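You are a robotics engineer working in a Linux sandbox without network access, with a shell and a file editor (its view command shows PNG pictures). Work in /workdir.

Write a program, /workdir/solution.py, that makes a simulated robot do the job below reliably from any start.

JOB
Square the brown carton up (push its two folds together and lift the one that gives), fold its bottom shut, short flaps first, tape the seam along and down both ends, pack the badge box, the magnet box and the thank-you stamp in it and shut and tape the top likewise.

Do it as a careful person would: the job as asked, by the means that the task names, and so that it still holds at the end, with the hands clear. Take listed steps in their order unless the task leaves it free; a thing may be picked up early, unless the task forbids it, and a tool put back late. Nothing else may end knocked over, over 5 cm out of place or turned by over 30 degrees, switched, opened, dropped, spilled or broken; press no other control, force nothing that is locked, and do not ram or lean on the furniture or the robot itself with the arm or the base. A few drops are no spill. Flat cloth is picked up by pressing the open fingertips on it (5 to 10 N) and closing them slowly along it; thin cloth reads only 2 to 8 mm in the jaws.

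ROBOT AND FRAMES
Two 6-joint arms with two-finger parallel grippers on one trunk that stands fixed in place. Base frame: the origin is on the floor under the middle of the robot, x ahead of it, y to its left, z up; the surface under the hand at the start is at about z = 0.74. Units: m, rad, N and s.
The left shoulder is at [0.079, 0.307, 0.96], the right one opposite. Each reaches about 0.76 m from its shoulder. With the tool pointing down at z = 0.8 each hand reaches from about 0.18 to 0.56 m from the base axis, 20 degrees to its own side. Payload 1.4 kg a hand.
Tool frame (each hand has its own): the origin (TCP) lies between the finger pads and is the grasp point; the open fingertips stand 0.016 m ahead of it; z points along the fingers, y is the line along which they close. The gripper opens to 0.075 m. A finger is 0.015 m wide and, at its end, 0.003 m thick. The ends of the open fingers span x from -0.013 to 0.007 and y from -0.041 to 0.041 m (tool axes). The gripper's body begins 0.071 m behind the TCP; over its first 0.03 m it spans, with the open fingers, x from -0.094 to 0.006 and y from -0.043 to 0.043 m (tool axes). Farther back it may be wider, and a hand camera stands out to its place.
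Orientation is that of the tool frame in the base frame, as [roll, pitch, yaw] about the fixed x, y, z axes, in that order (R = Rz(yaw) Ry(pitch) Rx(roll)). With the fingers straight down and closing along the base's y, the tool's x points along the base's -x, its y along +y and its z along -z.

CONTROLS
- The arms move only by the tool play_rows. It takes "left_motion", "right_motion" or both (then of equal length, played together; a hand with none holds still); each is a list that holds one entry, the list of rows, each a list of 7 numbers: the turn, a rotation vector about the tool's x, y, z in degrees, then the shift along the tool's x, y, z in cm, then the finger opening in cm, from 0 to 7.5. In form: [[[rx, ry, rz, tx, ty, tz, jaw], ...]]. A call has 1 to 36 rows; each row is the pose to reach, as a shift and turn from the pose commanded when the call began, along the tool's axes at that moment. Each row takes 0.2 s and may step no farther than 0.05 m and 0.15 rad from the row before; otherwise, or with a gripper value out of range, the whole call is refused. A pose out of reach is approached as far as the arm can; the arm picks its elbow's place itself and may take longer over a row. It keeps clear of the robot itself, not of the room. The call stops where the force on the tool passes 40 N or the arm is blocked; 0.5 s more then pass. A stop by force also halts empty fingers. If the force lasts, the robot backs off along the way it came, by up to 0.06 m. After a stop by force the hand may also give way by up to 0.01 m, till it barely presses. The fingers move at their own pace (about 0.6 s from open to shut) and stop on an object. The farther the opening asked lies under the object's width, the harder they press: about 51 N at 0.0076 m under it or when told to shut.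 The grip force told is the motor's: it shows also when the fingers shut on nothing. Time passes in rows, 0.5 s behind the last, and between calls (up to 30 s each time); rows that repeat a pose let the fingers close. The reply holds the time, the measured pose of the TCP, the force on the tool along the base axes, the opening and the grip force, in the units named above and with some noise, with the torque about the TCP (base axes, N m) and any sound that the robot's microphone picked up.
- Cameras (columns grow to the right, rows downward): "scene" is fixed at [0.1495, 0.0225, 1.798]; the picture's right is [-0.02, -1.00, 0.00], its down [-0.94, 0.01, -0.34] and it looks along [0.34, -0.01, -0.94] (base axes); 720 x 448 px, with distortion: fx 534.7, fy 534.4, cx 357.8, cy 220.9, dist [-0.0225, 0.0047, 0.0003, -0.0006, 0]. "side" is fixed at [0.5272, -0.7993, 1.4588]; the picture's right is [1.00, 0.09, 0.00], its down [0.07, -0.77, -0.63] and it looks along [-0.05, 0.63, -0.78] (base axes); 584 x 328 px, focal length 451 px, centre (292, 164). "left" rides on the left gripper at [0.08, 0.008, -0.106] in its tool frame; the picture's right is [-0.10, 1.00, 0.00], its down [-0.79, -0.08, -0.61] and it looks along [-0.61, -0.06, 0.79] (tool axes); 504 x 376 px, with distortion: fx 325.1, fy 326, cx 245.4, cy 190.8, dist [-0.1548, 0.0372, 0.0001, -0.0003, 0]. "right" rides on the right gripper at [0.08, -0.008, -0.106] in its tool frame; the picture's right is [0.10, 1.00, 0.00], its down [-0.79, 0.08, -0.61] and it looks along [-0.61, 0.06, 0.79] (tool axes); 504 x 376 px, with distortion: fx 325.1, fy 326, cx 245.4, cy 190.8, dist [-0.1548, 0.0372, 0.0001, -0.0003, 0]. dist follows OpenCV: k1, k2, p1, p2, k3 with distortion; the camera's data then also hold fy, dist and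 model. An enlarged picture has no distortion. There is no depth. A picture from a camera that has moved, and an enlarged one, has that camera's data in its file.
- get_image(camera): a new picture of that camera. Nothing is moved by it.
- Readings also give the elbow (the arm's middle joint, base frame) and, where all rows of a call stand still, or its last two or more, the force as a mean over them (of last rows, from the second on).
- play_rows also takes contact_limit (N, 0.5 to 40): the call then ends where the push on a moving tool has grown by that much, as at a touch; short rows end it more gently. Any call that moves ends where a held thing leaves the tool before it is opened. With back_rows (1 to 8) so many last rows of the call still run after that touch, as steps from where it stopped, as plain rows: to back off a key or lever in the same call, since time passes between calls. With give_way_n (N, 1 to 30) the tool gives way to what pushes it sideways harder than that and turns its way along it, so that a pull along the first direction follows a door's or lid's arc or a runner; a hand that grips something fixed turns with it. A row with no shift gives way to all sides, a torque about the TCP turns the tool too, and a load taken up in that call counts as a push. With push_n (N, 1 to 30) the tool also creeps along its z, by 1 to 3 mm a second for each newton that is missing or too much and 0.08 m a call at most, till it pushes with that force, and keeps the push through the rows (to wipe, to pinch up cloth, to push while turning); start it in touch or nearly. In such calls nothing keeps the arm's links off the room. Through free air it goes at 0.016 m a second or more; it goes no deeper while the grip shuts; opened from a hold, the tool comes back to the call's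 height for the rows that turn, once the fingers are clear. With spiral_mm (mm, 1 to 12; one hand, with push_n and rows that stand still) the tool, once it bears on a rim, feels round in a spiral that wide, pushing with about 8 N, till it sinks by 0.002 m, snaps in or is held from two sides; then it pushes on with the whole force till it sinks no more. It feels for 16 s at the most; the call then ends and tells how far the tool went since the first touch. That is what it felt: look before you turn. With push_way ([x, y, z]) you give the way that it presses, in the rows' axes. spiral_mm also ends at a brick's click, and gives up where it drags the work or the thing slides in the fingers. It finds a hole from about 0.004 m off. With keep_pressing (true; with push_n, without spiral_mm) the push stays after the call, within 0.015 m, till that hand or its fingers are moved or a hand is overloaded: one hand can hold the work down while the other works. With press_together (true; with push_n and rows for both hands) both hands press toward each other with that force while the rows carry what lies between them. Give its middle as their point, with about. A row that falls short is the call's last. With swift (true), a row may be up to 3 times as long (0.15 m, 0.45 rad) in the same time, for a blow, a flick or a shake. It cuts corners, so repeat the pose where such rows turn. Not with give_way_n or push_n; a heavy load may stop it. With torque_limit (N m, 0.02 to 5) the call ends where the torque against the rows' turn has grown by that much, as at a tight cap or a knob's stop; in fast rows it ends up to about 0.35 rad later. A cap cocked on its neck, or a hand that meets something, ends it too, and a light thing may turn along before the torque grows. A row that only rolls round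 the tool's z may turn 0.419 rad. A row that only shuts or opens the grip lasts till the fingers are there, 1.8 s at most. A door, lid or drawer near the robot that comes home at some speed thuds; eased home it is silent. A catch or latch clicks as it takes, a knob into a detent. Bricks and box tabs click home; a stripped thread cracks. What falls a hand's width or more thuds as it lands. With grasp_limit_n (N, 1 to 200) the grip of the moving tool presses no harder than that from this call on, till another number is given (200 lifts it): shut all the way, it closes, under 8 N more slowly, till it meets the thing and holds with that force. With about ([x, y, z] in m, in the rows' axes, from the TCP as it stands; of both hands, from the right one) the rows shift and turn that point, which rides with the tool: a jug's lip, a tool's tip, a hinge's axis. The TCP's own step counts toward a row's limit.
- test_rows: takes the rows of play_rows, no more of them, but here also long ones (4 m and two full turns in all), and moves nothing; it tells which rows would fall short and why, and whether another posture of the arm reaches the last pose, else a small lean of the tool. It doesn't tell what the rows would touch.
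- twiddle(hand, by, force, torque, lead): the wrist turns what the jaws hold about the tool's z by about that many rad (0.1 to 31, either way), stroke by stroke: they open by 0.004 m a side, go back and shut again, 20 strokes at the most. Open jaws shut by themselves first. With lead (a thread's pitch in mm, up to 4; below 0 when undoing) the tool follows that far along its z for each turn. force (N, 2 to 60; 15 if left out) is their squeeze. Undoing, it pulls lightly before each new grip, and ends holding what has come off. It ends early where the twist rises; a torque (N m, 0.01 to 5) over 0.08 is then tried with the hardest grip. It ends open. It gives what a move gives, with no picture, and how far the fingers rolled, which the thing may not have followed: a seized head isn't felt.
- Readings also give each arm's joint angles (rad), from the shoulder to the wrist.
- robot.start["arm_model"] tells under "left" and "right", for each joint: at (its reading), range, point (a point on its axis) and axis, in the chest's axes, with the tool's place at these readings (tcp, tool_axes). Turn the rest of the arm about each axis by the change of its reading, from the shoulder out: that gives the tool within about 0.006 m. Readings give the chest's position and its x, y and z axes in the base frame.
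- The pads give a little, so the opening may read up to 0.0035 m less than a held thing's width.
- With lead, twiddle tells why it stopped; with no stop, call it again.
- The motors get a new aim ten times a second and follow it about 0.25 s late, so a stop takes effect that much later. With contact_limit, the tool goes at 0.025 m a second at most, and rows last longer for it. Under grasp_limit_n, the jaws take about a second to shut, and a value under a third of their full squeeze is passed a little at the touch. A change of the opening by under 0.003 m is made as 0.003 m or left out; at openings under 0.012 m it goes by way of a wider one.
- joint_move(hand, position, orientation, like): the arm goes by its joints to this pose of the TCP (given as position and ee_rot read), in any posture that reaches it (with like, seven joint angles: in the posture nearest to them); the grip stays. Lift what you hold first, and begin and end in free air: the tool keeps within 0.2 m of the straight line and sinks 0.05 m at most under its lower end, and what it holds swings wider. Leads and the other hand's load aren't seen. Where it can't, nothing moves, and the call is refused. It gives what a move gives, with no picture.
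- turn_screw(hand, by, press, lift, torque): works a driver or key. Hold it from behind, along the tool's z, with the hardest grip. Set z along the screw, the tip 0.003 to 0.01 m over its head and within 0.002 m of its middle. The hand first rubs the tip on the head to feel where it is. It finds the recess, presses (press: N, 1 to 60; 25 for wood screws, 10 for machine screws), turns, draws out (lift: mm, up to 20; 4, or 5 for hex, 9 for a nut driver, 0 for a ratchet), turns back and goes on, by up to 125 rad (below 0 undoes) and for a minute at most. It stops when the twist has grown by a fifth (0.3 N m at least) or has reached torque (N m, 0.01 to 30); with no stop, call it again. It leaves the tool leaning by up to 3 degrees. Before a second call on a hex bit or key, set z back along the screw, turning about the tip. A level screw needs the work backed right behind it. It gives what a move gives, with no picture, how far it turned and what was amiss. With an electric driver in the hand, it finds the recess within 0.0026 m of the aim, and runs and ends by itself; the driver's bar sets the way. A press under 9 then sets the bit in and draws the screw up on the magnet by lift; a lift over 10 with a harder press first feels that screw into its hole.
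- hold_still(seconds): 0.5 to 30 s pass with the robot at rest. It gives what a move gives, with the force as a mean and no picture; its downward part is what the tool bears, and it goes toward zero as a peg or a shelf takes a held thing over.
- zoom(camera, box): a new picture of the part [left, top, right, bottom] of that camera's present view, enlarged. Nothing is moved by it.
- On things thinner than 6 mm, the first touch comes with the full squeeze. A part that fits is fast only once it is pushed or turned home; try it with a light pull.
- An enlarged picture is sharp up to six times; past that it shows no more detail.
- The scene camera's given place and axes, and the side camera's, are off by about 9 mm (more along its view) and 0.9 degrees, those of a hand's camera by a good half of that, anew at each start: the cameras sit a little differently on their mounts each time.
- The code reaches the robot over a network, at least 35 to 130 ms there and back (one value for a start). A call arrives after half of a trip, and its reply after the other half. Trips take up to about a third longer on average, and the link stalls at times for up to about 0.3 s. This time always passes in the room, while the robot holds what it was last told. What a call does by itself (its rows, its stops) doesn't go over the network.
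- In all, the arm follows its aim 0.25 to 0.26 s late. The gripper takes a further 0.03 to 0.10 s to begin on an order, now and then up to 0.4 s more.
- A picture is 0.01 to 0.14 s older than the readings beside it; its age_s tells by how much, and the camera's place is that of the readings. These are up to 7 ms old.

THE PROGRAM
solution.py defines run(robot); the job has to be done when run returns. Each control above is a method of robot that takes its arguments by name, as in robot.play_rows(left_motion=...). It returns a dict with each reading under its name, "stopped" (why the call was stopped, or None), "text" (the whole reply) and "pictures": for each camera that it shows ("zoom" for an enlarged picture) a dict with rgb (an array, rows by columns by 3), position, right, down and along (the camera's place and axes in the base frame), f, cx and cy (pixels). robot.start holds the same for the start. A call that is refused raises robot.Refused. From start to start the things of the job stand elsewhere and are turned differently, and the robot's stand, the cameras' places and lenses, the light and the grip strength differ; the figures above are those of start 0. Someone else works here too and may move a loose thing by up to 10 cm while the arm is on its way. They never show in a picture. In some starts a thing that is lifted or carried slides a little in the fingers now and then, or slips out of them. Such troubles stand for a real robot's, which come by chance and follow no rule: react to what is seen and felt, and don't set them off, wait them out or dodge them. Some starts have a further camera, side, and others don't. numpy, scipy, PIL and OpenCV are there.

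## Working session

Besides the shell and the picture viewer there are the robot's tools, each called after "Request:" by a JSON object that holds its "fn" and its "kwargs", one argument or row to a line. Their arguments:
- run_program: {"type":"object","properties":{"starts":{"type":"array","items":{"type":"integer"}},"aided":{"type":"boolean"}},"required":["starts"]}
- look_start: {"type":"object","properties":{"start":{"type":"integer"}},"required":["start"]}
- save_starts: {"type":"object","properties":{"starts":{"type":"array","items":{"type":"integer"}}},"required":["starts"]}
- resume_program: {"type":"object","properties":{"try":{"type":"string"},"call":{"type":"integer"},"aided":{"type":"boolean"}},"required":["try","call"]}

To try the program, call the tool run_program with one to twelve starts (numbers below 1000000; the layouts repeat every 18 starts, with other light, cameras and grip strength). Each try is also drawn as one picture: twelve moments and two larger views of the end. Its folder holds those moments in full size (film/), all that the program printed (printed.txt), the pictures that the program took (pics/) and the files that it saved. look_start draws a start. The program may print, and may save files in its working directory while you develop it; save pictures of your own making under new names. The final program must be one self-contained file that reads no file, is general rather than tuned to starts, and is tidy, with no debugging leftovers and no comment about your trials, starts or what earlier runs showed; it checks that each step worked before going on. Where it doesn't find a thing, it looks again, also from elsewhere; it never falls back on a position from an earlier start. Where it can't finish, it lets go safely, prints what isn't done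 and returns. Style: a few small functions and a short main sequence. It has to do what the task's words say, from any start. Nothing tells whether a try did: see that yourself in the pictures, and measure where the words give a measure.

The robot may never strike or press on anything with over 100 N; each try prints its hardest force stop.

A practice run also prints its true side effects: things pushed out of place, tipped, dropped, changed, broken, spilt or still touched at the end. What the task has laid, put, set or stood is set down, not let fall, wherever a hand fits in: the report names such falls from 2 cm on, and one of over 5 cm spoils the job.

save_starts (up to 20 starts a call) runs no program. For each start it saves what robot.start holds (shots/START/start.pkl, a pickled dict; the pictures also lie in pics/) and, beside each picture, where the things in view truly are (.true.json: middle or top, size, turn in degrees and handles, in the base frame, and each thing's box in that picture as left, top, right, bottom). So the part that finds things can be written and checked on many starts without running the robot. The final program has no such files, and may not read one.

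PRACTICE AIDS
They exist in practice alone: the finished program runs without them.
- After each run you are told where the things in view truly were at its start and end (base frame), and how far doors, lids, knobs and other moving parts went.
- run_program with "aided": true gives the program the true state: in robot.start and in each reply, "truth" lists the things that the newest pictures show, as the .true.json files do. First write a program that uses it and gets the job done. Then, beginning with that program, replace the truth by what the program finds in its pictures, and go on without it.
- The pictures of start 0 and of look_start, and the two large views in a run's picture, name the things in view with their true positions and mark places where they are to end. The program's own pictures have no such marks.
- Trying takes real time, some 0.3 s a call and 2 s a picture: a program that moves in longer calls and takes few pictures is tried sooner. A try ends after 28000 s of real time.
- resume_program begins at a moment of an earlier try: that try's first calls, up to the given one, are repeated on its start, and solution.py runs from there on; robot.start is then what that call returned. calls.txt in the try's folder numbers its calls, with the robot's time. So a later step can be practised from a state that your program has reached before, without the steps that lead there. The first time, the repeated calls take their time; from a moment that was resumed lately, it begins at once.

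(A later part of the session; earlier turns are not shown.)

```bash
cd /workdir && cat src/2_see.py src/3_look.py
```

```text
# ---- seeing

CORNERS = np.array([[i, j, k] for i in (-1, 1) for j in (-1, 1) for k in (-1, 1)]) / 2
EDGES = np.array([(a, a | b) for a in range(8) for b in (1, 2, 4) if not a & b])
SCENE_DOUBT = np.r_[[0.01] * 3, [0.012] * 3]


def ramp(value, low, high):
    return np.clip((value - low) / (high - low), 0, 1).astype(np.float32)


class View:
    """A picture without distortion, its camera's pose, and its colours relative to the table's."""

    def __init__(self, picture, table=None):
        self.K = np.array([[picture['f'], 0, picture['cx']], [0, picture.get('fy', picture['f']), picture['cy']],
                           [0, 0, 1]])
        rgb = np.ascontiguousarray(picture['rgb'])
        if picture.get('dist') is not None:
            rgb = cv2.undistort(rgb, self.K, np.array(picture['dist'], float))
        u, _, v = np.linalg.svd(np.column_stack([picture['right'], picture['down'], picture['along']]))
        self.p, self.R = self.given = np.array(picture['position'], float), u @ v
        self.arm = None
        image = cv2.GaussianBlur(rgb.astype(np.float32), (0, 0), 0.8) + 4
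        self.light = image.mean(2)
        warm = np.log(image[..., 0] / image[..., 2])
        green = np.log(image[..., 1] / np.sqrt(image[..., 0] * image[..., 2]))
        if table is None:
            plain = (self.light > 50) & (np.abs(green) < 0.1) & (warm > -0.6)
            plain &= warm < np.percentile(warm[plain], 3) + 0.09
            table = np.median(warm[plain]), np.median(green[plain])
        self.table, self.warm, self.green = table, warm - table[0], green - table[1]

    def mask(self, colour):
        """How well each pixel fits a colour, from 0 to 1."""
        warm, green = self.warm, self.green
        if colour == 'table':
            return ramp(warm, 0.15, 0.09) * ramp(warm, -0.25, -0.15) * ramp(np.abs(green), 0.11, 0.08)
        if colour == 'brown':
            return ramp(warm, 0.42, 0.56) * ramp(np.abs(green), 0.25, 0.18)
        if colour == 'pink':
            return ramp(green, -0.1, -0.18)
        if colour == 'teal':
            return ramp(green, 0.09, 0.16) * ramp(warm, 0.15, 0)
        return np.maximum(self.mask('brown'), self.mask('teal'))

    def ride_on(self, arm):
        p, R = arm.chain(arm.read)[:2]
        self.arm, self.q, self.wrench = arm, arm.read, arm.aim.wrench
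        self.mount = R.T @ (self.given[0] - p), R.T @ self.given[1]
        self.p, self.R = self.placed(arm.error)

    def placed(self, error):
        """The camera's true pose if the scene camera, or the arm it rides on, has this error."""
        if self.arm is None:
            return self.given[0] + error[:3], turn(error[3:]) @ self.given[1]
        p, R = self.arm.actual(self.q, self.wrench, error)
        return p + R @ (self.mount[0] + error[18:21]), R @ turn(error[21:]) @ self.mount[1]

    def project(self, points, pose=None):
        p, R = pose or (self.p, self.R)
        ahead = (points - p) @ R
        return ahead[..., :2] / np.maximum(ahead[..., 2:], 0.01) * self.K[[0, 1], [0, 1]] + self.K[:2, 2]


def sample(image, pixels):
    pixels = pixels.astype(np.float32)
    return cv2.remap(image, pixels[..., 0], pixels[..., 1], cv2.INTER_LINEAR, borderValue=0)


def cuboid(centre, R, size):
    return centre + (CORNERS * size) @ R.T


def paint(shape, corners):
    """A mask of the boxes whose corners lie at these pixels."""
    mask = np.zeros(shape, np.uint8)
    for box in corners:
        cv2.fillConvexPoly(mask, cv2.convexHull(np.clip(box * 16, -2e6, 2e6).astype(np.int32)), 1, shift=4)
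    return mask


def search(view, shape, colour, near, span, yaws, cell=0.003):
    """Slides the outline of shape(x, y, yaw) over a top view; returns the best score (2 at most) and its x, y, yaw."""
    boxes = shape(near[0], near[1], 0)
    level = (boxes[..., 2].max() + TABLE) / 2
    half = int((np.linalg.norm(boxes[..., :2] - near[:2], axis=2).max() + boxes[..., 2].max() - TABLE) / cell) + 6
    steps = np.arange(-half - int(span / cell), half + int(span / cell) + 1) * cell
    grid = np.dstack([*np.meshgrid(near[0] + steps, near[1] + steps), np.full((len(steps),) * 2, level)])
    pixels = view.project(grid)
    table = sample(view.mask('table'), pixels)
    thing = cv2.morphologyEx(sample(view.mask(colour), pixels), cv2.MORPH_CLOSE, np.ones((13, 13))) * (1 - table)
    best = -np.inf, None
    for yaw in yaws:
        rays = shape(near[0], near[1], yaw) - view.p
        flat = view.p[:2] + rays[..., :2] * (level - view.p[2]) / rays[..., 2:]
        inside = paint((2 * half + 1,) * 2, (flat - near[:2]) / cell + half)
        ring = cv2.dilate(inside, np.ones((9, 9), np.uint8)) - inside
        template = (inside / inside.sum() - ring / ring.sum()).astype(np.float32)
        _, score, _, at = cv2.minMaxLoc(cv2.matchTemplate(thing - table, template, cv2.TM_CCORR))
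        if score > best[0]:
            best = score, np.r_[near[:2] + steps[np.array(at) + half], yaw]
    return best


def outline(view, boxes, pose, gap):
    """Points on the boxes' outline in the picture: which they are, their pixels and their outward normals."""
    corners = view.project(boxes, pose)
    height, width = view.warm.shape
    covered = paint((2 * height, 2 * width), 2 * corners + 0.5)
    counts = np.ceil(np.linalg.norm(boxes[:, EDGES[:, 0]] - boxes[:, EDGES[:, 1]], axis=2) / gap - 0.6).astype(int).ravel()
    edge = np.repeat(np.arange(counts.size), counts)
    share = (np.arange(edge.size) - np.repeat(np.cumsum(counts) - counts, counts) + 0.5) / counts[edge]
    box, (start, end) = edge // 12, EDGES[edge % 12].T
    pixels = view.project(on_edges(boxes, box, start, end, share), pose)
    normals = (corners[box, end] - corners[box, start])[:, ::-1] * [1, -1]
    normals /= np.linalg.norm(normals, axis=1)[:, None] + 1e-9
    normals *= np.sign(((pixels - corners[box].mean(1)) * normals).sum(1))[:, None]
    keep = np.einsum('nkc,nc->nk', corners[box] - pixels[:, None], normals).max(1) < 0.05
    keep &= (pixels > 3).all(1) & (pixels < [width - 4, height - 4]).all(1)
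    for distance in (1, 4):
        beyond = np.round(2 * (pixels + distance * normals) + 0.5).astype(int)
        keep &= covered[np.clip(beyond[:, 1], 0, 2 * height - 1), np.clip(beyond[:, 0], 0, 2 * width - 1)] == 0
    return [part[keep] for part in (box, start, end, share)], pixels[keep], normals[keep]


def on_edges(boxes, box, start, end, share):
    return boxes[box, start] + share[:, None] * (boxes[box, end] - boxes[box, start])


def find_edges(thing, table, pixels, normals, reach):
    """Where the thing gives way to bare table, along each normal; and whether it does."""
    steps = np.arange(-int(reach) - 5, int(reach) + 6.0)
    inner, outer = (sample(mask, pixels[:, None] + steps[:, None] * normals[:, None]) for mask in (thing, table))
    inner, outer = (np.lib.stride_tricks.sliding_window_view(line, 11, 1) for line in (inner, outer))
    score = np.minimum(inner[..., :4].mean(2), outer[..., 7:].mean(2))
    best, each = np.argmax(score - 0.15 * np.abs(steps[5:-5]) / reach, 1), np.arange(len(pixels))
    offsets = steps[5:-5][best] + (inner - outer)[each, best].sum(1) / 2
    return pixels + offsets[:, None] * normals, score[each, best] > 0.5


Fit = namedtuple('Fit', 'x doubt seen matched')


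def fit(views, shape, colour, guess, doubt, reaches=(0.02, 0.012, 0.006, 0.004, 0.003), poses=None, gap=0.007):
    """Fits the boxes shape(*x) to the outline in the views; with poses(x), all of x but three moves the cameras."""
    guess, doubt, count = np.array(guess, float), np.array(doubt, float), 3 if poses else len(guess)
    poses = poses or (lambda x: [(view.p, view.R) for view in views])
    masks, x = [(view.mask(colour), view.mask('table')) for view in views], guess
    for reach in reaches:
        boxes, edges, total = shape(*x[:count]), [], 0
        for view, mask, pose in zip(views, masks, poses(x)):
            scale = norm(boxes.mean((0, 1)) - pose[0]) / view.K[0, 0]
            which, pixels, normals = outline(view, boxes, pose, gap)
            found, good = find_edges(*mask, pixels, normals, max(3, reach / scale)) if len(pixels) else (pixels, [])
            edges.append(([part[good] for part in which], found[good], scale * normals[good]))
            total += len(pixels)

        def misses(x):
            boxes = shape(*x[:count])
            return np.concatenate([((view.project(on_edges(boxes, *which), pose) - found) * normals).sum(1)
                                   for view, pose, (which, found, normals) in zip(views, poses(x), edges)])

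        miss, change = misses(x), np.zeros(len(x))
        slopes = np.column_stack([(misses(x + 1e-3 * step) - miss) / 1e-3 for step in np.diag(doubt)])
        for spread in np.geomspace(reach, reach / 4, 5):
            weights = 1 / (1 + ((miss + slopes @ change) / spread) ** 2) ** 2 / max(reach / 3, 0.002) ** 2
            certainty = slopes.T @ (weights[:, None] * slopes) + np.eye(len(x))
            change = np.linalg.solve(certainty, -slopes.T @ (weights * miss) - (x - guess) / doubt)
        x = x + change * doubt
    good = int((np.abs(miss + slopes @ change) < 0.002).sum())
    return Fit(x, doubt * np.sqrt(np.diag(np.linalg.inv(certainty))), good / max(total, 1), good / max(len(miss), 1))


# ---- the shapes of the things

LENGTH, WIDTH, FLAP, CARD = 0.22, 0.15, 0.075, 0.0035
LONG_WALL, SHORT_WALL = 0.101, 0.094
STRAIGHT, SHUT = np.zeros(4), np.radians([95, 95, 90, 90])
FLAT = 2 * DEG
Item = namedtuple('Item', 'name colour size')
MAGNET = Item('magnet box', 'teal', (0.085, 0.045, 0.035))
BADGE = Item('badge box', 'pink', (0.075, 0.05, 0.03))
STAMP = Item('thank-you stamp', 'brown', (0.06, 0.04, 0.025))
ITEMS = MAGNET, BADGE, STAMP


def carton(centre, R, corner=90 * DEG, lower=STRAIGHT, upper=STRAIGHT):
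    """Walls and flaps as boxes. R's columns run along, across and up it; flaps go by walls +x, -x, +y, -y."""
    across, boxes = heading(corner), []
    walls = ((LENGTH / 2 * X, across, cross(across, Z), WIDTH, SHORT_WALL),
             (-LENGTH / 2 * X, across, cross(Z, across), WIDTH, SHORT_WALL),
             (WIDTH / 2 * across, X, Y, LENGTH, LONG_WALL), (-WIDTH / 2 * across, X, -Y, LENGTH, LONG_WALL))
    for (middle, along, out, width, height), *folds in zip(walls, lower, upper):
        middle = middle + CARD / 2 * out
        boxes.append(cuboid(middle, np.column_stack([along, out, Z]), (width, CARD, height)))
        for end, fold in zip((-Z, Z), folds):
            flap = end * np.cos(fold) - out * np.sin(fold)
            boxes.append(cuboid(middle + end * height / 2 + 0.038 * flap,
                                np.column_stack([along, cross(flap, along), flap]), (width - 0.007, CARD, FLAP)))
    return centre + np.array(boxes) @ R.T


def lying_carton(x, y, yaw, corner=FLAT):
    """The carton on its long wall; yaw points from its bottom to its top."""
    up = heading(yaw)
    centre = np.array([x, y, TABLE + CARD + WIDTH / 2 * np.sin(corner)])
    return carton(centre, np.column_stack([cross(up, Z), Z, up]), corner)


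def item_shape(item):
    return lambda x, y, yaw: cuboid([x, y, TABLE + item.size[2] / 2], turn(yaw * Z), item.size)[None]


# ---- finding things, and finding out how the arms and cameras are off

CAMERA = np.array([0.08, 0, -0.106])
GAZE = frame([-0.42, 0, 0.91], Y)
MIDDLE = np.array([0.4, -0.1, TABLE])


def gaze(target, eye, roll):
    """The aim that has the hand's camera at eye and target in its picture, above the fingers."""
    towards = unit(target - eye)
    R = turn(roll * DEG * towards) @ frame(towards, cross(Z, towards + 0.3 * X)) @ GAZE.T
    return Aim(eye - R @ CAMERA, R)


def survey_aims(arm, target, count=9):
    """Safe poses that show target, as different from each other as the joints allow."""
    random, aims, joints = np.random.default_rng(0), [], []
    for _ in range(1500):
        eye = np.array([random.uniform(0.15, 0.45), arm.side * random.uniform(-0.15, 0.35), random.uniform(0.95, 1.15)])
        aim = gaze(target, eye, random.uniform(-150, 150))
        hand = aim.p + np.vstack([HAND_OUTLINE, TIP]) @ aim.R.T
        if hand[:, 0].max() < 0.5 and hand[:, 2].min() > 0.87 and (arm.side * hand[:, 1]).min() > -0.17 \
                and aim.p[0] > 0.22 and norm((aim.p - arm.shoulder)[:2]) > 0.2 and arm.ease([aim]) > 0.1:
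            aims.append(aim)
            joints.append(arm.motors(aim)[0] * [1, 1, 1, 1, 2, 1])
    joints = np.array(joints)
    distances = np.array([norm(aim.p - target) for aim in aims])
    chosen = [int(np.argmin(distances))]
    while len(chosen) < count:
        apart = np.linalg.norm(joints[:, None] - joints[chosen], axis=2).min(1)
        chosen.append(int(np.argmax(apart / distances)))
    return [aims[i] for i in sorted(chosen, key=lambda i: joints[i][5])]


def spot(view, shape, colour, near, span, yaws, least=1.0):
    """The x, y and yaw of a thing within span of near, or None if the view does not show it."""
    score, place = search(view, shape, colour, near, span, yaws)
    if score < least:
        return None
    found = fit([view], shape, colour, place, [0.01, 0.01, 0.15], (0.012, 0.008, 0.005, 0.003), gap=0.005)
    return found.x if found.seen > 0.3 else None


def views_around(rig, arm):
    """The scene camera's view, and then more from a hand's camera and from above while that arm is out of the way."""
    rig.rest()
    yield rig.overview()
    for y in (0.2, 0.6, -0.1):
        target, eye = np.array([0.42, arm.side * y, TABLE]), np.array([0.27, arm.side * (0.12 + 0.6 * y), 1.15])
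        aim, = arm.easiest([gaze(target, eye, arm.side * roll)] for roll in (90, -90))
        rig.travel({arm: aim._replace(jaw=OPEN)}, hold=1)
        yield rig.overview()
        yield rig.look(arm)


def find(rig, arm, name, spotter):
    """Looks for a thing, from one place after the other."""
    for view in views_around(rig, arm):
        place = spotter(view)
        if place is not None:
            return place
    raise Trouble(f'the {name} is nowhere to be seen')


def slot_darkness(view, x, y, yaw):
    """How dark the slots between the upper flaps are, if the flat carton lies this way round."""
    along, across = np.meshgrid(np.r_[-0.115:-0.06:0.005, 0.06:0.115:0.005], np.arange(-0.012, 0.012, 0.001))
    up = heading(yaw)
    points = [x, y, TABLE + 0.01] + along[..., None] * up + (0.035 + across[..., None]) * cross(Z, up)
    light = sample(view.light, view.project(points)) + 1
    return np.median(1 - light.min(0) / np.median(light, 0))


def spot_flat(view):
    place = spot(view, lying_carton, 'brown', MIDDLE, 0.35, np.arange(-90, 90, 5) * DEG)
    if place is None:
        return None
    yaw = max((place[2], wrap(place[2] + np.pi)), key=lambda yaw: slot_darkness(view, *place[:2], yaw))
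    return np.r_[place[:2], yaw]


def find_flat(rig):
    """The flat carton's x, y and yaw, and an enlarged view of it."""
    place = find(rig, rig.right, 'carton', spot_flat)
    rig.rest()
    view = rig.overview(on_table(place), 0.55)
    return fit([view], lying_carton, 'brown', place, [0.02, 0.02, 0.1]).x, view


def on_table(place, height=0.0):
    return np.array([place[0], place[1], TABLE + height])


def survey(rig, arm, target):
    views = []
    for aim in survey_aims(arm, target):
        try:
            rig.swing(arm, aim)
        except rig.robot.Refused:
            continue
        rig.go(arm, aim, hold=0)
        views.append(rig.look(arm))
    rig.swing(arm, arm.home)
    return views


def calibrate(rig):
    """Looks at the flat carton from many sides and works out how the arms and cameras differ from their readings."""
    for arm in rig.arms:
        rig.swing(arm, arm.home)
    place, view = find_flat(rig)
    views = [view] + survey(rig, rig.left, on_table(place)) + survey(rig, rig.right, on_table(place))
    later = fit([rig.overview(on_table(place), 0.55)], lying_carton, 'brown', place, [0.02, 0.02, 0.1])
    check(later.seen > 0.4 and norm((later.x - place) * [1, 1, 0.2]) < 0.002, 'the carton moved while it was measured')

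    def errors(x):
        return dict(zip((None, rig.left, rig.right), np.split(x[3:], [6, 6 + len(ARM_DOUBT)])))

    found = fit(views, lying_carton, 'brown', np.r_[place, np.zeros(6 + 2 * len(ARM_DOUBT))],
                np.r_[0.03, 0.03, 0.1, SCENE_DOUBT, ARM_DOUBT, ARM_DOUBT],
                (0.05, 0.04, 0.03, 0.02, 0.012, 0.006, 0.004, 0.003),
                lambda x: [view.placed(errors(x)[view.arm]) for view in views])
    note('cal', found, views=views, poses=[view.placed(errors(found.x)[view.arm]) for view in views])  #dev
    check(found.matched > 0.6 and found.seen > 0.3, 'the cameras do not agree on where the carton is')
    rig.scene_error, rig.left.error, rig.right.error = errors(found.x).values()
    rig.places['carton'] = found.x[:3]
    for arm in rig.arms:
        rig.swing(arm, arm.home)
```

```bash
cd /workdir && cat src/4_items.py src/5_square.py
```

```text
# ---- the three things to pack

GENTLE = 15
ASIDE = 0.3


def spot_item(item, view, near=np.array([0.45, 0.15]), span=0.35):
    return spot(view, item_shape(item), item.colour, near, span, np.arange(-90, 90, 10) * DEG,
                least=1.3 if item is STAMP else 1.0)


def grasps(item, place, ways):
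    """For each lean, sideways lean and twist in ways: a pose to look from, and the grasp of an item."""
    for forward, sideways, twist in ways:
        for yaw in sorted((place[2], place[2] + np.pi), key=lambda yaw: -np.cos(yaw)):
            along = heading(yaw + twist * DEG)
            R = turn(sideways * DEG * along) @ frame(lean(along, forward), cross(Z, along))
            p = on_table(place, max(0.023 + 0.0004 * abs(sideways), item.size[2] - 0.005))
            yield [Aim(p - R @ [-0.025, 0, 0.1], R, OPEN), Aim(p, R)]


def plan_grasp(rig, item, upright, place):
    """The arm and its aims for taking an item: squarely with the left hand if it can, else in any way that holds."""
    ways = [(forward, 0, 0) for forward in ((0,) if upright else (0, 10, 20, 30, -10))]
    plan = rig.left.easiest(grasps(item, place, ways), 0.1, 0.04, above=0.04)
    if plan:
        return rig.left, plan
    twists = (0, 20, -20, 90) if item.size[0] < 0.065 else (0, 20, -20)
    ways = sorted(((forward, sideways, twist) for forward in range(0, 60, 10) for sideways in (0, 15, -15)
                   for twist in twists), key=lambda way: way[0] + 2 * abs(way[1]) + 2 * abs(wrap(way[2], 90)))
    for least in (0.05, -0.02):
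        for arm in rig.arms:
            plan = arm.easiest(grasps(item, place, ways), 0.1, least, above=0.005)
            if plan:
                return arm, plan
    raise Trouble(f'the {item.name} is out of reach')


def reach_for(rig, name, searcher, spotter, planner):
    """Brings open fingers round a thing, looking at it from close by first; returns the arm."""
    place = rig.places.pop(name, None)
    for looks in range(5):
        place = find(rig, searcher, name, spotter) if place is None else place
        arm, (above, grasp) = planner(place)
        rig.travel({**{other: other.home for other in rig.arms}, arm: above}, hold=1)
        expected, place = place, spotter(rig.look(arm), place, 0.13)
        note('item', name, place)  #dev
        if place is None and looks:
            place = expected  # Glare can hide it from close by, though it was just seen there.
        if place is not None and norm((place - expected)[:2]) < 0.02 and abs(wrap(place[2] - expected[2], np.pi)) < 0.15:
            R = turn(wrap(place[2] - expected[2], np.pi) * Z)
            grasp = Aim(on_table(place) + R @ (grasp.p - on_table(expected)), R @ grasp.R, OPEN)
            rig.go(arm, grasp._replace(p=grasp.p + 0.035 * Z), step=0.02)
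            rig.settle([arm], 0.003)
            rig.go(arm, grasp, step=0.012)
            rig.places[name] = place
            return arm
    raise Trouble(f'the {name} could not be taken')


def take(rig, item, upright=False):
    """Takes an item; returns the arm that holds it."""
    arm = reach_for(rig, item.name, rig.left, partial(spot_item, item), partial(plan_grasp, rig, item, upright))
    rig.grip([arm], 0, rows=5, grasp_limit_n=GENTLE)
    check(0.018 < arm.gap < 0.07, f'the {item.name} is not in the fingers')
    arm.taken_from = arm.aim
    return arm


def let_go(rig, arm, jaw):
    arm.taken_from = None
    rig.grip([arm], jaw, grasp_limit_n=200)


def put_back(rig, arm):
    """Sets what a hand holds down where it was taken from."""
    p, R = arm.taken_from[:2]
    rig.travel({arm: Aim(p + 0.15 * Z, R)})
    rig.go(arm, Aim(p + 0.03 * Z, R), step=0.02)
    rig.go(arm, Aim(p + 0.002 * Z, R), step=0.007)
    arm.weight = 0.0
    rig.go(arm, Aim(p, R), rows=2)
    let_go(rig, arm, arm.gap + 0.028)
    rig.shift({arm: 0.08 * Z})


def free_spots(rig, item):
    """Places with room for an item, those well to the left first."""
    others = [rig.places[other.name][:2] for other in ITEMS if other is not item and other.name in rig.places]
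    x, y, yaw = rig.places['carton']
    spots = [np.array([x, y]) for y in (0.325, 0.37, 0.25, 0.18, 0.11, 0.04, -0.02) for x in np.arange(0.28, 0.53, 0.02)]
    return [spot for spot in spots if all(norm(spot - other) > 0.098 for other in others)
            and (np.abs((spot - [x, y]) @ turn(yaw * Z)[:2, :2]) > [0.185, 0.24]).any()]


def set_aside(rig, item, arm):
    """Sets the item in the hand down as far out of the carton's way as the arm can."""
    held, yaw = arm.aim, wrap(rig.places[item.name][2], np.pi)
    down, = arm.easiest(([Aim(on_table(spot, held.p[2] - TABLE + 0.002), turn(by * Z) @ held.R)]
                         for spot in free_spots(rig, item) for by in (-yaw, np.pi - yaw, -yaw / 2)), 0.05, above=0.005)
    rig.go(arm, Aim(held.p + 0.045 * Z, held.R), Aim(down.p + 0.045 * Z, down.R), swing=0.14, hold=0)
    check(arm.gap > 0.018, f'the {item.name} slipped from the fingers')
    rig.go(arm, down, step=0.012)
    let_go(rig, arm, OPEN)
    rig.shift({arm: 0.08 * Z})
    rig.places[item.name] = np.r_[down.p[:2], yaw + turn_of(down.R @ held.R.T)[2]]


def clear_table(rig):
    """Makes room for the carton."""
    rig.rest()
    view = rig.overview()
    for item in ITEMS:
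        place = spot_item(item, view)
        rig.places[item.name] = find(rig, rig.left, item.name, partial(spot_item, item)) if place is None else place
    for item in sorted(ITEMS, key=lambda item: norm(rig.places[item.name][:2] - [0.3, ASIDE])):
        for _ in range(3):
            x, y, _ = rig.places[item.name]
            if y < ASIDE or not 0.27 < x < 0.53:
                set_aside(rig, item, take(rig, item))


# ---- squaring the carton up

FLAT_PLACE = np.array([0.385, -0.07, 0.0])


def slide_flat(rig, place):
    """Slides the flat carton towards its place with a fingertip of each hand."""
    swing = np.clip(-place[2], -40 * DEG, 40 * DEG)
    way = on_table(FLAT_PLACE) - 0.045 * X * (abs(place[2]) > 35 * DEG) - on_table(place)

    def point(arm, share):
        middle = on_table(place) + way * share + max(0.335 - place[0], 0) * heading(swing * share)
        return middle + 0.105 * arm.side * cross(Z, heading(swing * (share - 0.5)))

    def finger(arm, tilt, share, height, force=0):
        push = force * (0.4 * (share > 0) * unit(point(arm, 1) - point(arm, 0)) - Z)
        return touch(point(arm, share) + height * Z, frame(lean(X - arm.side * Y, tilt), Y + arm.side * X / 3), push, 0)

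    def fingers(*state):
        return {arm: finger(arm, tilt, *state) for arm, tilt in tilts.items()}

    tilts = {arm: max((20, 28, 36, 44), key=lambda tilt: min(0.1, arm.ease([finger(arm, tilt, 0, 0.011, 3.5)])))
             for arm in rig.arms}
    rig.travel(fingers(0, 0.09))
    rig.move([fingers(0, 0.016), fingers(0, 0.011, 3.5)], step=0.02, rows=2)
    rig.move([fingers(share, 0.011, 3.5) for share in (0.25, 0.5, 0.75, 1)], step=0.015, hold=2)
    rig.move([fingers(1, 0.08)], hold=0)


def centre_flat(rig):
    """Brings the flat carton between the arms, its bottom towards the robot."""
    for slides in range(9):
        place = rig.places['carton'] = find_flat(rig)[0]
        note('flat', place)  #dev
        if (np.abs(place - FLAT_PLACE) < [0.018, 0.025, (5 if slides < 5 else 8) * DEG]).all():
            return place
        slide_flat(rig, place)
    raise Trouble('the flat carton could not be brought between the arms')


def find_lying(rig, corner):
    """The x, y and yaw of the carton on its side, and the angle of its corners."""
    x, y, yaw = rig.places['carton'][:3]
    rig.rest()
    view = rig.overview(np.array([x, y, TABLE + 0.06]), 0.62)
    fits = []
    for angle in {corner, *np.radians([2, 35, 65, 90, 110])}:
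        place = search(view, lambda *place: lying_carton(*place, angle), 'brown', np.array([x, y]), 0.14,
                       yaw + np.arange(-30, 31, 5) * DEG)[1]
        fits.append(fit([view], lying_carton, 'brown', np.r_[place, angle], [0.02, 0.02, 0.1, 0.2]))
    best = max(fits, key=lambda found: found.seen)
    note('lying', best.x, best.seen, sorted(round(f.seen, 2) for f in fits))  #dev
    check(best.seen > 0.4, 'the carton does not lie as it should')
    rig.places['carton'] = best.x[:3]
    return best.x


def bend_corners(rig, place):
    """Pushes the two folds together, lifts the right one and bends the corners as far as they go."""
    *_, yaw, corner = place
    up, left = heading(yaw), cross(Z, heading(yaw))
    pivot = on_table(place, CARD) + (WIDTH / 2 * np.cos(corner) - LENGTH / 2) * left
    level = np.zeros(2)

    def fingers(angle, force, gap=0.0, above=0.0, down=(0, 0)):
        wall_angle = min(angle, 106 * DEG)
        wall, floor = turn(-wall_angle * up) @ -left, turn((angle - wall_angle) * up) @ left
        early, late = np.interp(angle, [0.15, 0.5], [1, 0]), np.interp(angle, [0.35, 1.35], [0, 1])
        tips = np.outer(level + above, Z) + pivot + [
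            (LENGTH + 0.001 + 0.004 * late + gap) * floor + 0.006 * late * wall,
            (WIDTH + 0.001 - 0.013 * late) * wall - (0.004 * late + gap) * left - (0.009 - 0.0075 * early) * Z]
        push = force * unit(tips[1] - tips[0])
        return {rig.left: touch(tips[0], frame(lean(-left, 45) + 0.3 * late * up, left),
                                push - down[0] * Z, 0, TIP - 0.0025 * Y),
                rig.right: touch(tips[1], frame(lean(left, 4 + 18 * early + 4 * late) + 0.15 * late * up, left),
                                 -push - down[1] * Z, 0, TIP + 0.0025 * Y)}

    def folds_give(force):
        rig.move([fingers(FLAT, 7, down=(2.5, 0))], step=0.008, rows=3, hold=2)
        flat = rig.span()
        note('span', flat)  #dev
        check(abs(flat - LENGTH - WIDTH) < 0.025, 'the folds are not between the fingers')
        rig.move([fingers(8 * DEG, 10, down=(2.5, -0.7)), fingers(9 * DEG, force, down=(2.5, -0.7))], rows=3, hold=2)
        flat = rig.span()
        rig.move([fingers(16 * DEG, force, down=(2, 0)), fingers(30 * DEG, force - 4, down=(1, 0))], step=0.008)
        note('span', force, flat, rig.span())  #dev
        return flat - rig.span() > 0.005

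    rig.travel(fingers(corner, 0, 0.03, 0.1))
    rig.move([fingers(corner, 0, 0.015, 0.015)], step=0.02)
    if corner > 15 * DEG:
        rig.move([fingers(corner, 0, 0.012, 0.003), fingers(corner, 0, 0.002)], step=0.005)
    else:
        rig.move([fingers(FLAT, 0, 0.012, (0.003, -0.0045)), fingers(FLAT, 0, 0.012, (-0.002, -0.0095), (3, 3))],
                 rows=2, hold=2)
        level += [arm.pose()[0][2] - arm.aim.p[2] - 0.002 for arm in rig.arms]
        note('level', level)  #dev
        rig.move([fingers(FLAT, 0, 0.01, 0, (2, 0)), fingers(FLAT, 1, 0.002, 0, (2, 0))], rows=3, hold=0)
        if not any(map(folds_give, (18, 23, 28))):
            rig.move([fingers(corner, 8), fingers(corner, 0, 0.01)], step=0.01)
            raise Trouble('the folds did not give')
    rig.move([fingers(angle * DEG, np.interp(angle, [35, 50, 70, 105], [9, 6, 4, 2]))
              for angle in range(42, 147, 8) if angle * DEG > corner + 0.05], step=0.012, hold=5)
    rig.move([fingers(angle * DEG, 1.5) for angle in range(138, 105, -8)]
             + [fingers(95 * DEG, 0), fingers(80 * DEG, 0, 0.015)], step=0.012, hold=0)
    rig.shift({arm: 0.04 * arm.side * left + 0.04 * Z for arm in rig.arms})


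def square(rig):
    """Opens the carton, and bends its corners past square until they spring back to just that."""
    place = find_lying(rig, FLAT)
    for _ in range(4):
        if place[3] < 15 * DEG:
            place[:3] = centre_flat(rig)
        if place[3] < 85 * DEG:
            bend_corners(rig, place)
            place = find_lying(rig, 85 * DEG)
    check(place[3] > 75 * DEG, 'the carton does not stay square')
```

```bash
cd /workdir && cat src/6_stand.py src/7_fold.py
```

```text
# ---- standing the carton up and moving it

WORK_PLACES = {False: np.array([0.357, -0.032, 17 * DEG]), True: np.array([0.385, -0.04, 19.5 * DEG])}
SAG = 12 * DEG
SQUEEZE = 6


class Box:
    """The standing carton: the middle of its rim, and its directions along and across the seam."""

    def __init__(self, place, rim):
        self.place, self.short_flaps, self.long_flaps = place, (95, 95), (90, 90)
        self.c, self.u, self.v = np.array([place[0], place[1], rim]), heading(place[2]), heading(place[2] + np.pi / 2)

    def at(self, u, v, z):
        return self.c + u * self.u + v * self.v + z * Z


def rim_height(upright):
    return TABLE + LONG_WALL + (CARD if upright else FLAP + 0.0005)


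def standing_carton(upright, usual=STRAIGHT):
    """The carton on its closed bottom, or else on its top flaps, which may sway."""
    def shape(x, y, yaw, corner=90 * DEG, sway=0.0, *flaps):
        height = rim_height(upright) - LONG_WALL / 2 - (not upright) * FLAP * (1 - np.cos(sway))
        return carton(np.array([x, y, height]), turn(yaw * Z), corner,
                      np.full(4, 90 * DEG) if upright else (0, 0, sway, -sway), flaps or usual)
    return shape


def flap_angle(view, box, out, usual, start=-1.0, least=0.095):
    """A flap's angle, going by the dashes of corrugation on its edge; usual if it lies too flat to show them."""
    along, hinge, half, most = (box.u, WIDTH / 2, 0.1, 80) if abs(out @ box.v) > 0.5 else (box.v, LENGTH / 2, 0.068, 59)
    angles, steps = np.arange(-25, most)[:, None, None] * DEG, np.arange(start * half, half, 0.001)[:, None]
    pixels = view.project(box.c + steps * along + (hinge - FLAP * np.sin(angles)) * out + FLAP * np.cos(angles) * Z)
    light, card = np.log(sample(view.light, pixels) + 1), cv2.blur(sample(view.mask('brown'), pixels), (19, 1)) > 0.5
    dashes = np.median(cv2.dilate(card * np.abs(light - cv2.blur(light, (19, 1))), np.ones((5, 1))), 1)
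    return angles.flat[dashes.argmax()] / DEG if dashes.max() > least else usual


def find_box(rig):
    """Measures the standing carton, and how far its upper flaps are bent in."""
    (x, y, yaw), shape = rig.places['carton'], standing_carton(rig.upright)
    rig.rest()
    view = rig.overview(np.array([x, y, TABLE + 0.1]), 0.55)
    evidence, fits = view.mask('brown') - view.mask('table'), []
    for long_flaps in (0, 0), (0, 45), (45, 0), (45, 45), (90, 90):
        rest = np.radians([90, 0, rig.short_flaps, rig.short_flaps, *long_flaps])
        place = search(view, lambda *place: shape(*place, *rest), 'brown', np.array([x, y]), 0.13,
                       yaw + np.arange(-32, 33, 4) * DEG)[1]
        fits.append(fit([view], shape, 'brown', np.r_[place, rest], [0.02, 0.02, 0.1, 0.1, 0.05, 0.1, 0.1, 0.25, 0.25]))
    found = max(fits, key=lambda found: (paint(evidence.shape, view.project(shape(*found.x))) * evidence).sum())
    note('box', found.x, found.seen, found.matched)  #dev
    check(found.seen > 0.25 and found.matched > 0.6, 'the carton does not stand as it should')
    rig.places['carton'] = found.x[:3]
    box = Box(found.x[:3], rim_height(rig.upright))
    box.short_flaps = [flap_angle(view, box, side * box.u, rig.short_flaps, least=0.15) for side in (1, -1)]
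    box.long_flaps = [flap_angle(view, box, side * box.v, max(fitted / DEG, 45)) for side, fitted in zip((1, -1), found.x[7:])]
    note('flaps', np.round(box.short_flaps + box.long_flaps))  #dev
    return box


def follow_box(rig, box):
    """Measures the shut carton again while the hands are on it; None if it is not about there."""
    view, guess = rig.overview(box.c, 0.5), np.r_[box.c[:2], box.place[2], 90 * DEG, 0, SHUT]
    found = fit([view], standing_carton(rig.upright), 'brown', guess,
                [0.015, 0.012, 0.04, 0.03, 0.1] + [0.01] * 4, (0.035, 0.025, 0.015, 0.008, 0.004, 0.003))
    note('box', found.x, found.seen, found.matched)  #dev
    if found.seen < 0.22 or found.matched < 0.55:
        return None
    box = Box(found.x[:3], box.c[2])
    check(all(flap_angle(view, box, side * box.v, 90, 0, 0.18) == 90 for side in (1, -1)), 'a long flap is not shut')
    return box


def tip_up(rig, place):
    """Tips the carton up onto its top flaps by a bottom flap, and turns it lengthwise."""
    arm, goal = rig.right, WORK_PLACES[False]
    held = np.array([-LONG_WALL / 2 - 0.058, 0, (WIDTH + CARD) / 2])
    foot = np.array([LONG_WALL / 2 + FLAP, 0, -WIDTH / 2 - CARD])
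    start = on_table(place) + turn(place[2] * Z) @ held

    def standing(sag=0.0, lift=0.0):
        R = turn(goal[2] * Z) @ turn(sag * X)
        hinge = Box(goal, rim_height(False)).at(0, -(WIDTH + CARD) / 2, lift)
        return Aim(hinge + 0.058 * R[:, 2], R @ frame(lean(X, 22), Y))

    def tipped(share):
        yaw, pitch = place[2] + (goal[2] - 90 * DEG - place[2]) * share ** 1.5, (28 + 62 * share) * DEG
        height = (turn(pitch * Y) @ (held - foot))[2] + min(0.022, 0.1 * share)
        return Aim(on_table(start + (standing(SAG).p - start) * [share ** 2, share, 0], height),
                   turn(yaw * Z) @ turn((pitch + SAG * share) * Y) @ frame(heading(22 * DEG), -Z))

    pinch = Aim(on_table(start, 0.18) + 0.008 * heading(place[2]), tipped(0).R, OPEN)
    before = pinch._replace(p=pinch.p - 0.055 * pinch.R[:, 2] * [1, 1, 0])
    rig.travel({arm: before._replace(p=before.p + 0.12 * Z)})
    rig.go(arm, before, pinch, step=0.02)
    rig.grip([arm], 0)
    check(arm.gap > 0.001, 'the flap is not in the fingers')
    rig.go(arm, *map(tipped, np.linspace(0, 1, 13)[1:]), standing(SAG, 0.022), step=0.015, swing=0.07, hold=0)
    rig.go(arm, standing(SAG, 0.004), standing(), step=0.006, swing=0.05)
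    rig.grip([arm], 0.03)
    rig.shift({arm: 0.05 * Z})


def find_stance(rig, *guesses):
    """Which of several shapes, each about at a place, the carton has; and its x, y and yaw then."""
    rig.rest()
    view, fits = rig.overview(on_table(rig.places['carton'], 0.1), 0.65), []
    for which, (shape, near) in enumerate(guesses):
        score, place = search(view, shape, 'brown', near[:2], 0.16, near[2] + np.arange(-40, 41, 4) * DEG)
        found = fit([view], shape, 'brown', np.r_[place, 90 * DEG], [0.02, 0.02, 0.1, 0.1])
        fits.append((2 * score + found.seen, which, found))
    _, which, found = max(fits)
    note('stance', [(round(s, 2), f.x.round(3), round(f.seen, 2), round(f.matched, 2)) for s, _, f in fits])  #dev
    check(found.seen > 0.3 and found.matched > 0.5, 'the carton does not stand as it should')
    rig.places['carton'] = found.x[:3]
    return which, found.x[:3]


def stand(rig):
    """Stands the carton bottom up."""
    for _ in range(3):
        stands, place = find_stance(rig, (lambda x, y, yaw, corner=90 * DEG: lying_carton(x, y, yaw, corner),
                                          rig.places['carton']), (standing_carton(False), WORK_PLACES[False]))
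        if stands:
            return
        tip_up(rig, place)
    raise Trouble('the carton does not stay on end')


def carry(rig, poses):
    """Squeezes the long walls between the sides of the shut fingertips, about which the carton can swing.

    Each pose on the way gives the x, y, yaw and height of the point between the hands, and their lean forwards."""
    def hands(pose, force=0.0, gap=0.0, up=0.0):
        v, leg = heading(pose[2] + np.pi / 2), {}
        for arm in rig.arms:
            side = arm.side * v
            point = on_table(pose, pose[3] + up) + (WIDTH / 2 + CARD + 0.002 + gap) * side
            leg[arm] = touch(point, turn(-pose[4] * DEG * v) @ frame(lean(-side, 36), v), -force * side, 0)
        return leg

    first, last = poses[0], poses[-1]
    rig.travel(hands(first, 0, 0.07, 0.04))
    rig.move([hands(first, 0, 0.03), hands(first, 0, 0.008)], step=0.02)
    rig.settle(rig.arms)
    rig.move([hands(first, 2), hands(first, SQUEEZE)], rows=3)
    try:
        check(abs(rig.span() - WIDTH - 0.01) < 0.014, 'the carton is not between the hands')
        rig.move([hands(pose, SQUEEZE) for pose in poses[1:]], step=0.008, swing=0.07, hold=2)
    finally:
        rig.move([hands(last, 2), hands(last, 0, 0.005)], rows=2, hold=0)
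    rig.move([hands(last, 0, 0.03), hands(last, 0, 0.07, 0.04)], hold=0)
    rig.places['carton'] = np.array(last[:3])


def bring_to_work_place(rig):
    """Slides the standing carton to where both arms can work on it."""
    goal, height = WORK_PLACES[rig.upright], rim_height(rig.upright) - TABLE - 0.03
    for left in range(4, -1, -1):
        box = find_box(rig)
        if (np.abs(box.place - goal) < np.array([0.008, 0.01, 2.5 * DEG]) * (1 + 0.5 * (left < 3))).all():
            return box
        check(left, 'the carton could not be brought to its place')
        carry(rig, [(*place, height, 25) for place in np.linspace(box.place, goal, 3)])


# ---- folding the flaps

def fold_short_flaps(rig):
    """Bends both short flaps in and pinches them against their walls, so that they stay down."""
    box = bring_to_work_place(rig)

    def hands(inward, height, torque=0.0, jaw=0.07):
        """The inner fingertips, so far in from the short walls and above the rim."""
        tip, leg = np.interp(height, [-0.026, 0.055, 0.095], [24, 35, 47]), {}
        touching = np.arctan2(inward, height) / DEG > box.short_flaps
        for arm, touches in zip(rig.arms, touching):
            out, side = arm.side * box.u, arm.side * box.v
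            point = box.c + (LENGTH / 2 + jaw / 2 - inward) * out + (height - 0.003) * Z + 0.002 * side
            push = -torque / (inward ** 2 + height ** 2) * (touching.all() * height * out + touches * inward * Z)
            leg[arm] = touch(point, frame(lean(-side, tip), cross(side, Z)), push, jaw)
        return leg

    rig.travel(hands(-0.025, 0.095, jaw=0.055))
    rig.move([hands(-0.025, 0.055, jaw=0.055)])
    rig.short_flaps = 95
    rig.move([hands(-0.003, 0.055, jaw=0.055), hands(0.02, 0.052, 0.24, 0.055), hands(0.035, 0.04, 0.33),
              hands(0.04, 0.02, 0.33), hands(0.04, 0, 0.33), hands(0.036, -0.026, 0.33), hands(0.044, -0.026, 0.17, 0.055)],
             step=0.01)
    check(all(arm.point()[2] < box.c[2] - 0.018 for arm in rig.arms), 'a short flap does not go down')
    for jaw in (0.013, 0.055) * 2:
        with suppress(Trouble):
            rig.grip(rig.arms, jaw, rows=4)
    rig.move([hands(0.036, 0.03, jaw=0.055), hands(0.02, 0.095, jaw=0.055)], hold=0)
    check(min(find_box(rig).short_flaps) > 60, 'a short flap does not stay down')


def crease_long_flap(rig, box, arm, other):
    """Presses a long flap flat with one hand, while the other backs the opposite wall; returns the angle reached."""
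    side, edge = arm.side * box.v, TIP - 0.009 * X
    hinge, brace = box.c + WIDTH / 2 * side, box.c - (WIDTH / 2 + CARD) * side - 0.01 * Z
    angle, torque, reach = 0, 0.35, 0.061

    def normal(angle):
        return side * np.cos(angle * DEG) + Z * np.sin(angle * DEG)

    def hands(angle, torque=0.0, off=0.0, up=0.0):
        push = -torque / 0.058 * normal(np.interp(angle, [12, 60, 92], [0, 42, 88]))
        point = hinge + reach * normal(angle + 90) + (0.005 + off) * normal(angle) + up * Z
        return {arm: touch(point, frame(lean(-side, 18) + 0.3 * box.u, cross(side, Z)), push, 0, edge),
                other: touch(brace - off * side + up * Z, frame(lean(side, 50), cross(Z, side)), -(push @ side) * side,
                             OPEN, edge)}

    rig.travel(hands(0, 0, 0.035, 0.04))
    rig.move([hands(0, 0, 0.025), hands(0, 0, 0.008)], step=0.02, hold=0)
    for _ in range(20):
        goal, before = min(max(angle, 0) + 12, 92), angle
        rig.move([hands(goal, torque)], step=0.008, rows=2)
        lever = arm.point(edge) - hinge - (other.point(edge) - brace) @ side * side
        radius = np.hypot(lever @ side, lever[2])
        angle = (np.arctan2(-lever @ side, lever[2]) + 0.005 / radius) / DEG
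        note('long', round(goal), round(torque, 2), round(1000 * reach), round(angle), round(1000 * radius))  #dev
        if angle > 88 or angle < before + 1.5 and torque > (0.6 if angle > 80 else 0.89):
            break
        torque = np.clip(torque + 0.015 * (goal - angle) + 0.05 * (goal == 92), 0.3, 0.9)
        reach = np.clip(reach + 0.8 * (0.06 - radius), 0.055, 0.085)
    reach = 0.061
    rig.move([hands(min(angle, 70), 0.2, 0.002), hands(min(angle, 45), 0, 0.006), hands(min(angle, 25), 0, 0.025)],
             step=0.02, hold=0)
    return angle


def fold_long_flaps(rig):
    """Creases both long flaps, so that they stay bent in far enough for one hand to press them shut."""
    for left in range(4, -1, -1):
        box = bring_to_work_place(rig)
        if min(box.long_flaps) > 34:
            return
        check(left, 'a long flap does not stay bent')
        reached = crease_long_flap(rig, box, *(rig.arms if box.long_flaps[0] <= 34 else rig.arms[::-1]))
        if reached < 40 and max(box.long_flaps) < 20:
            fold_short_flaps(rig)  # One of them is in the long flap's way.
```

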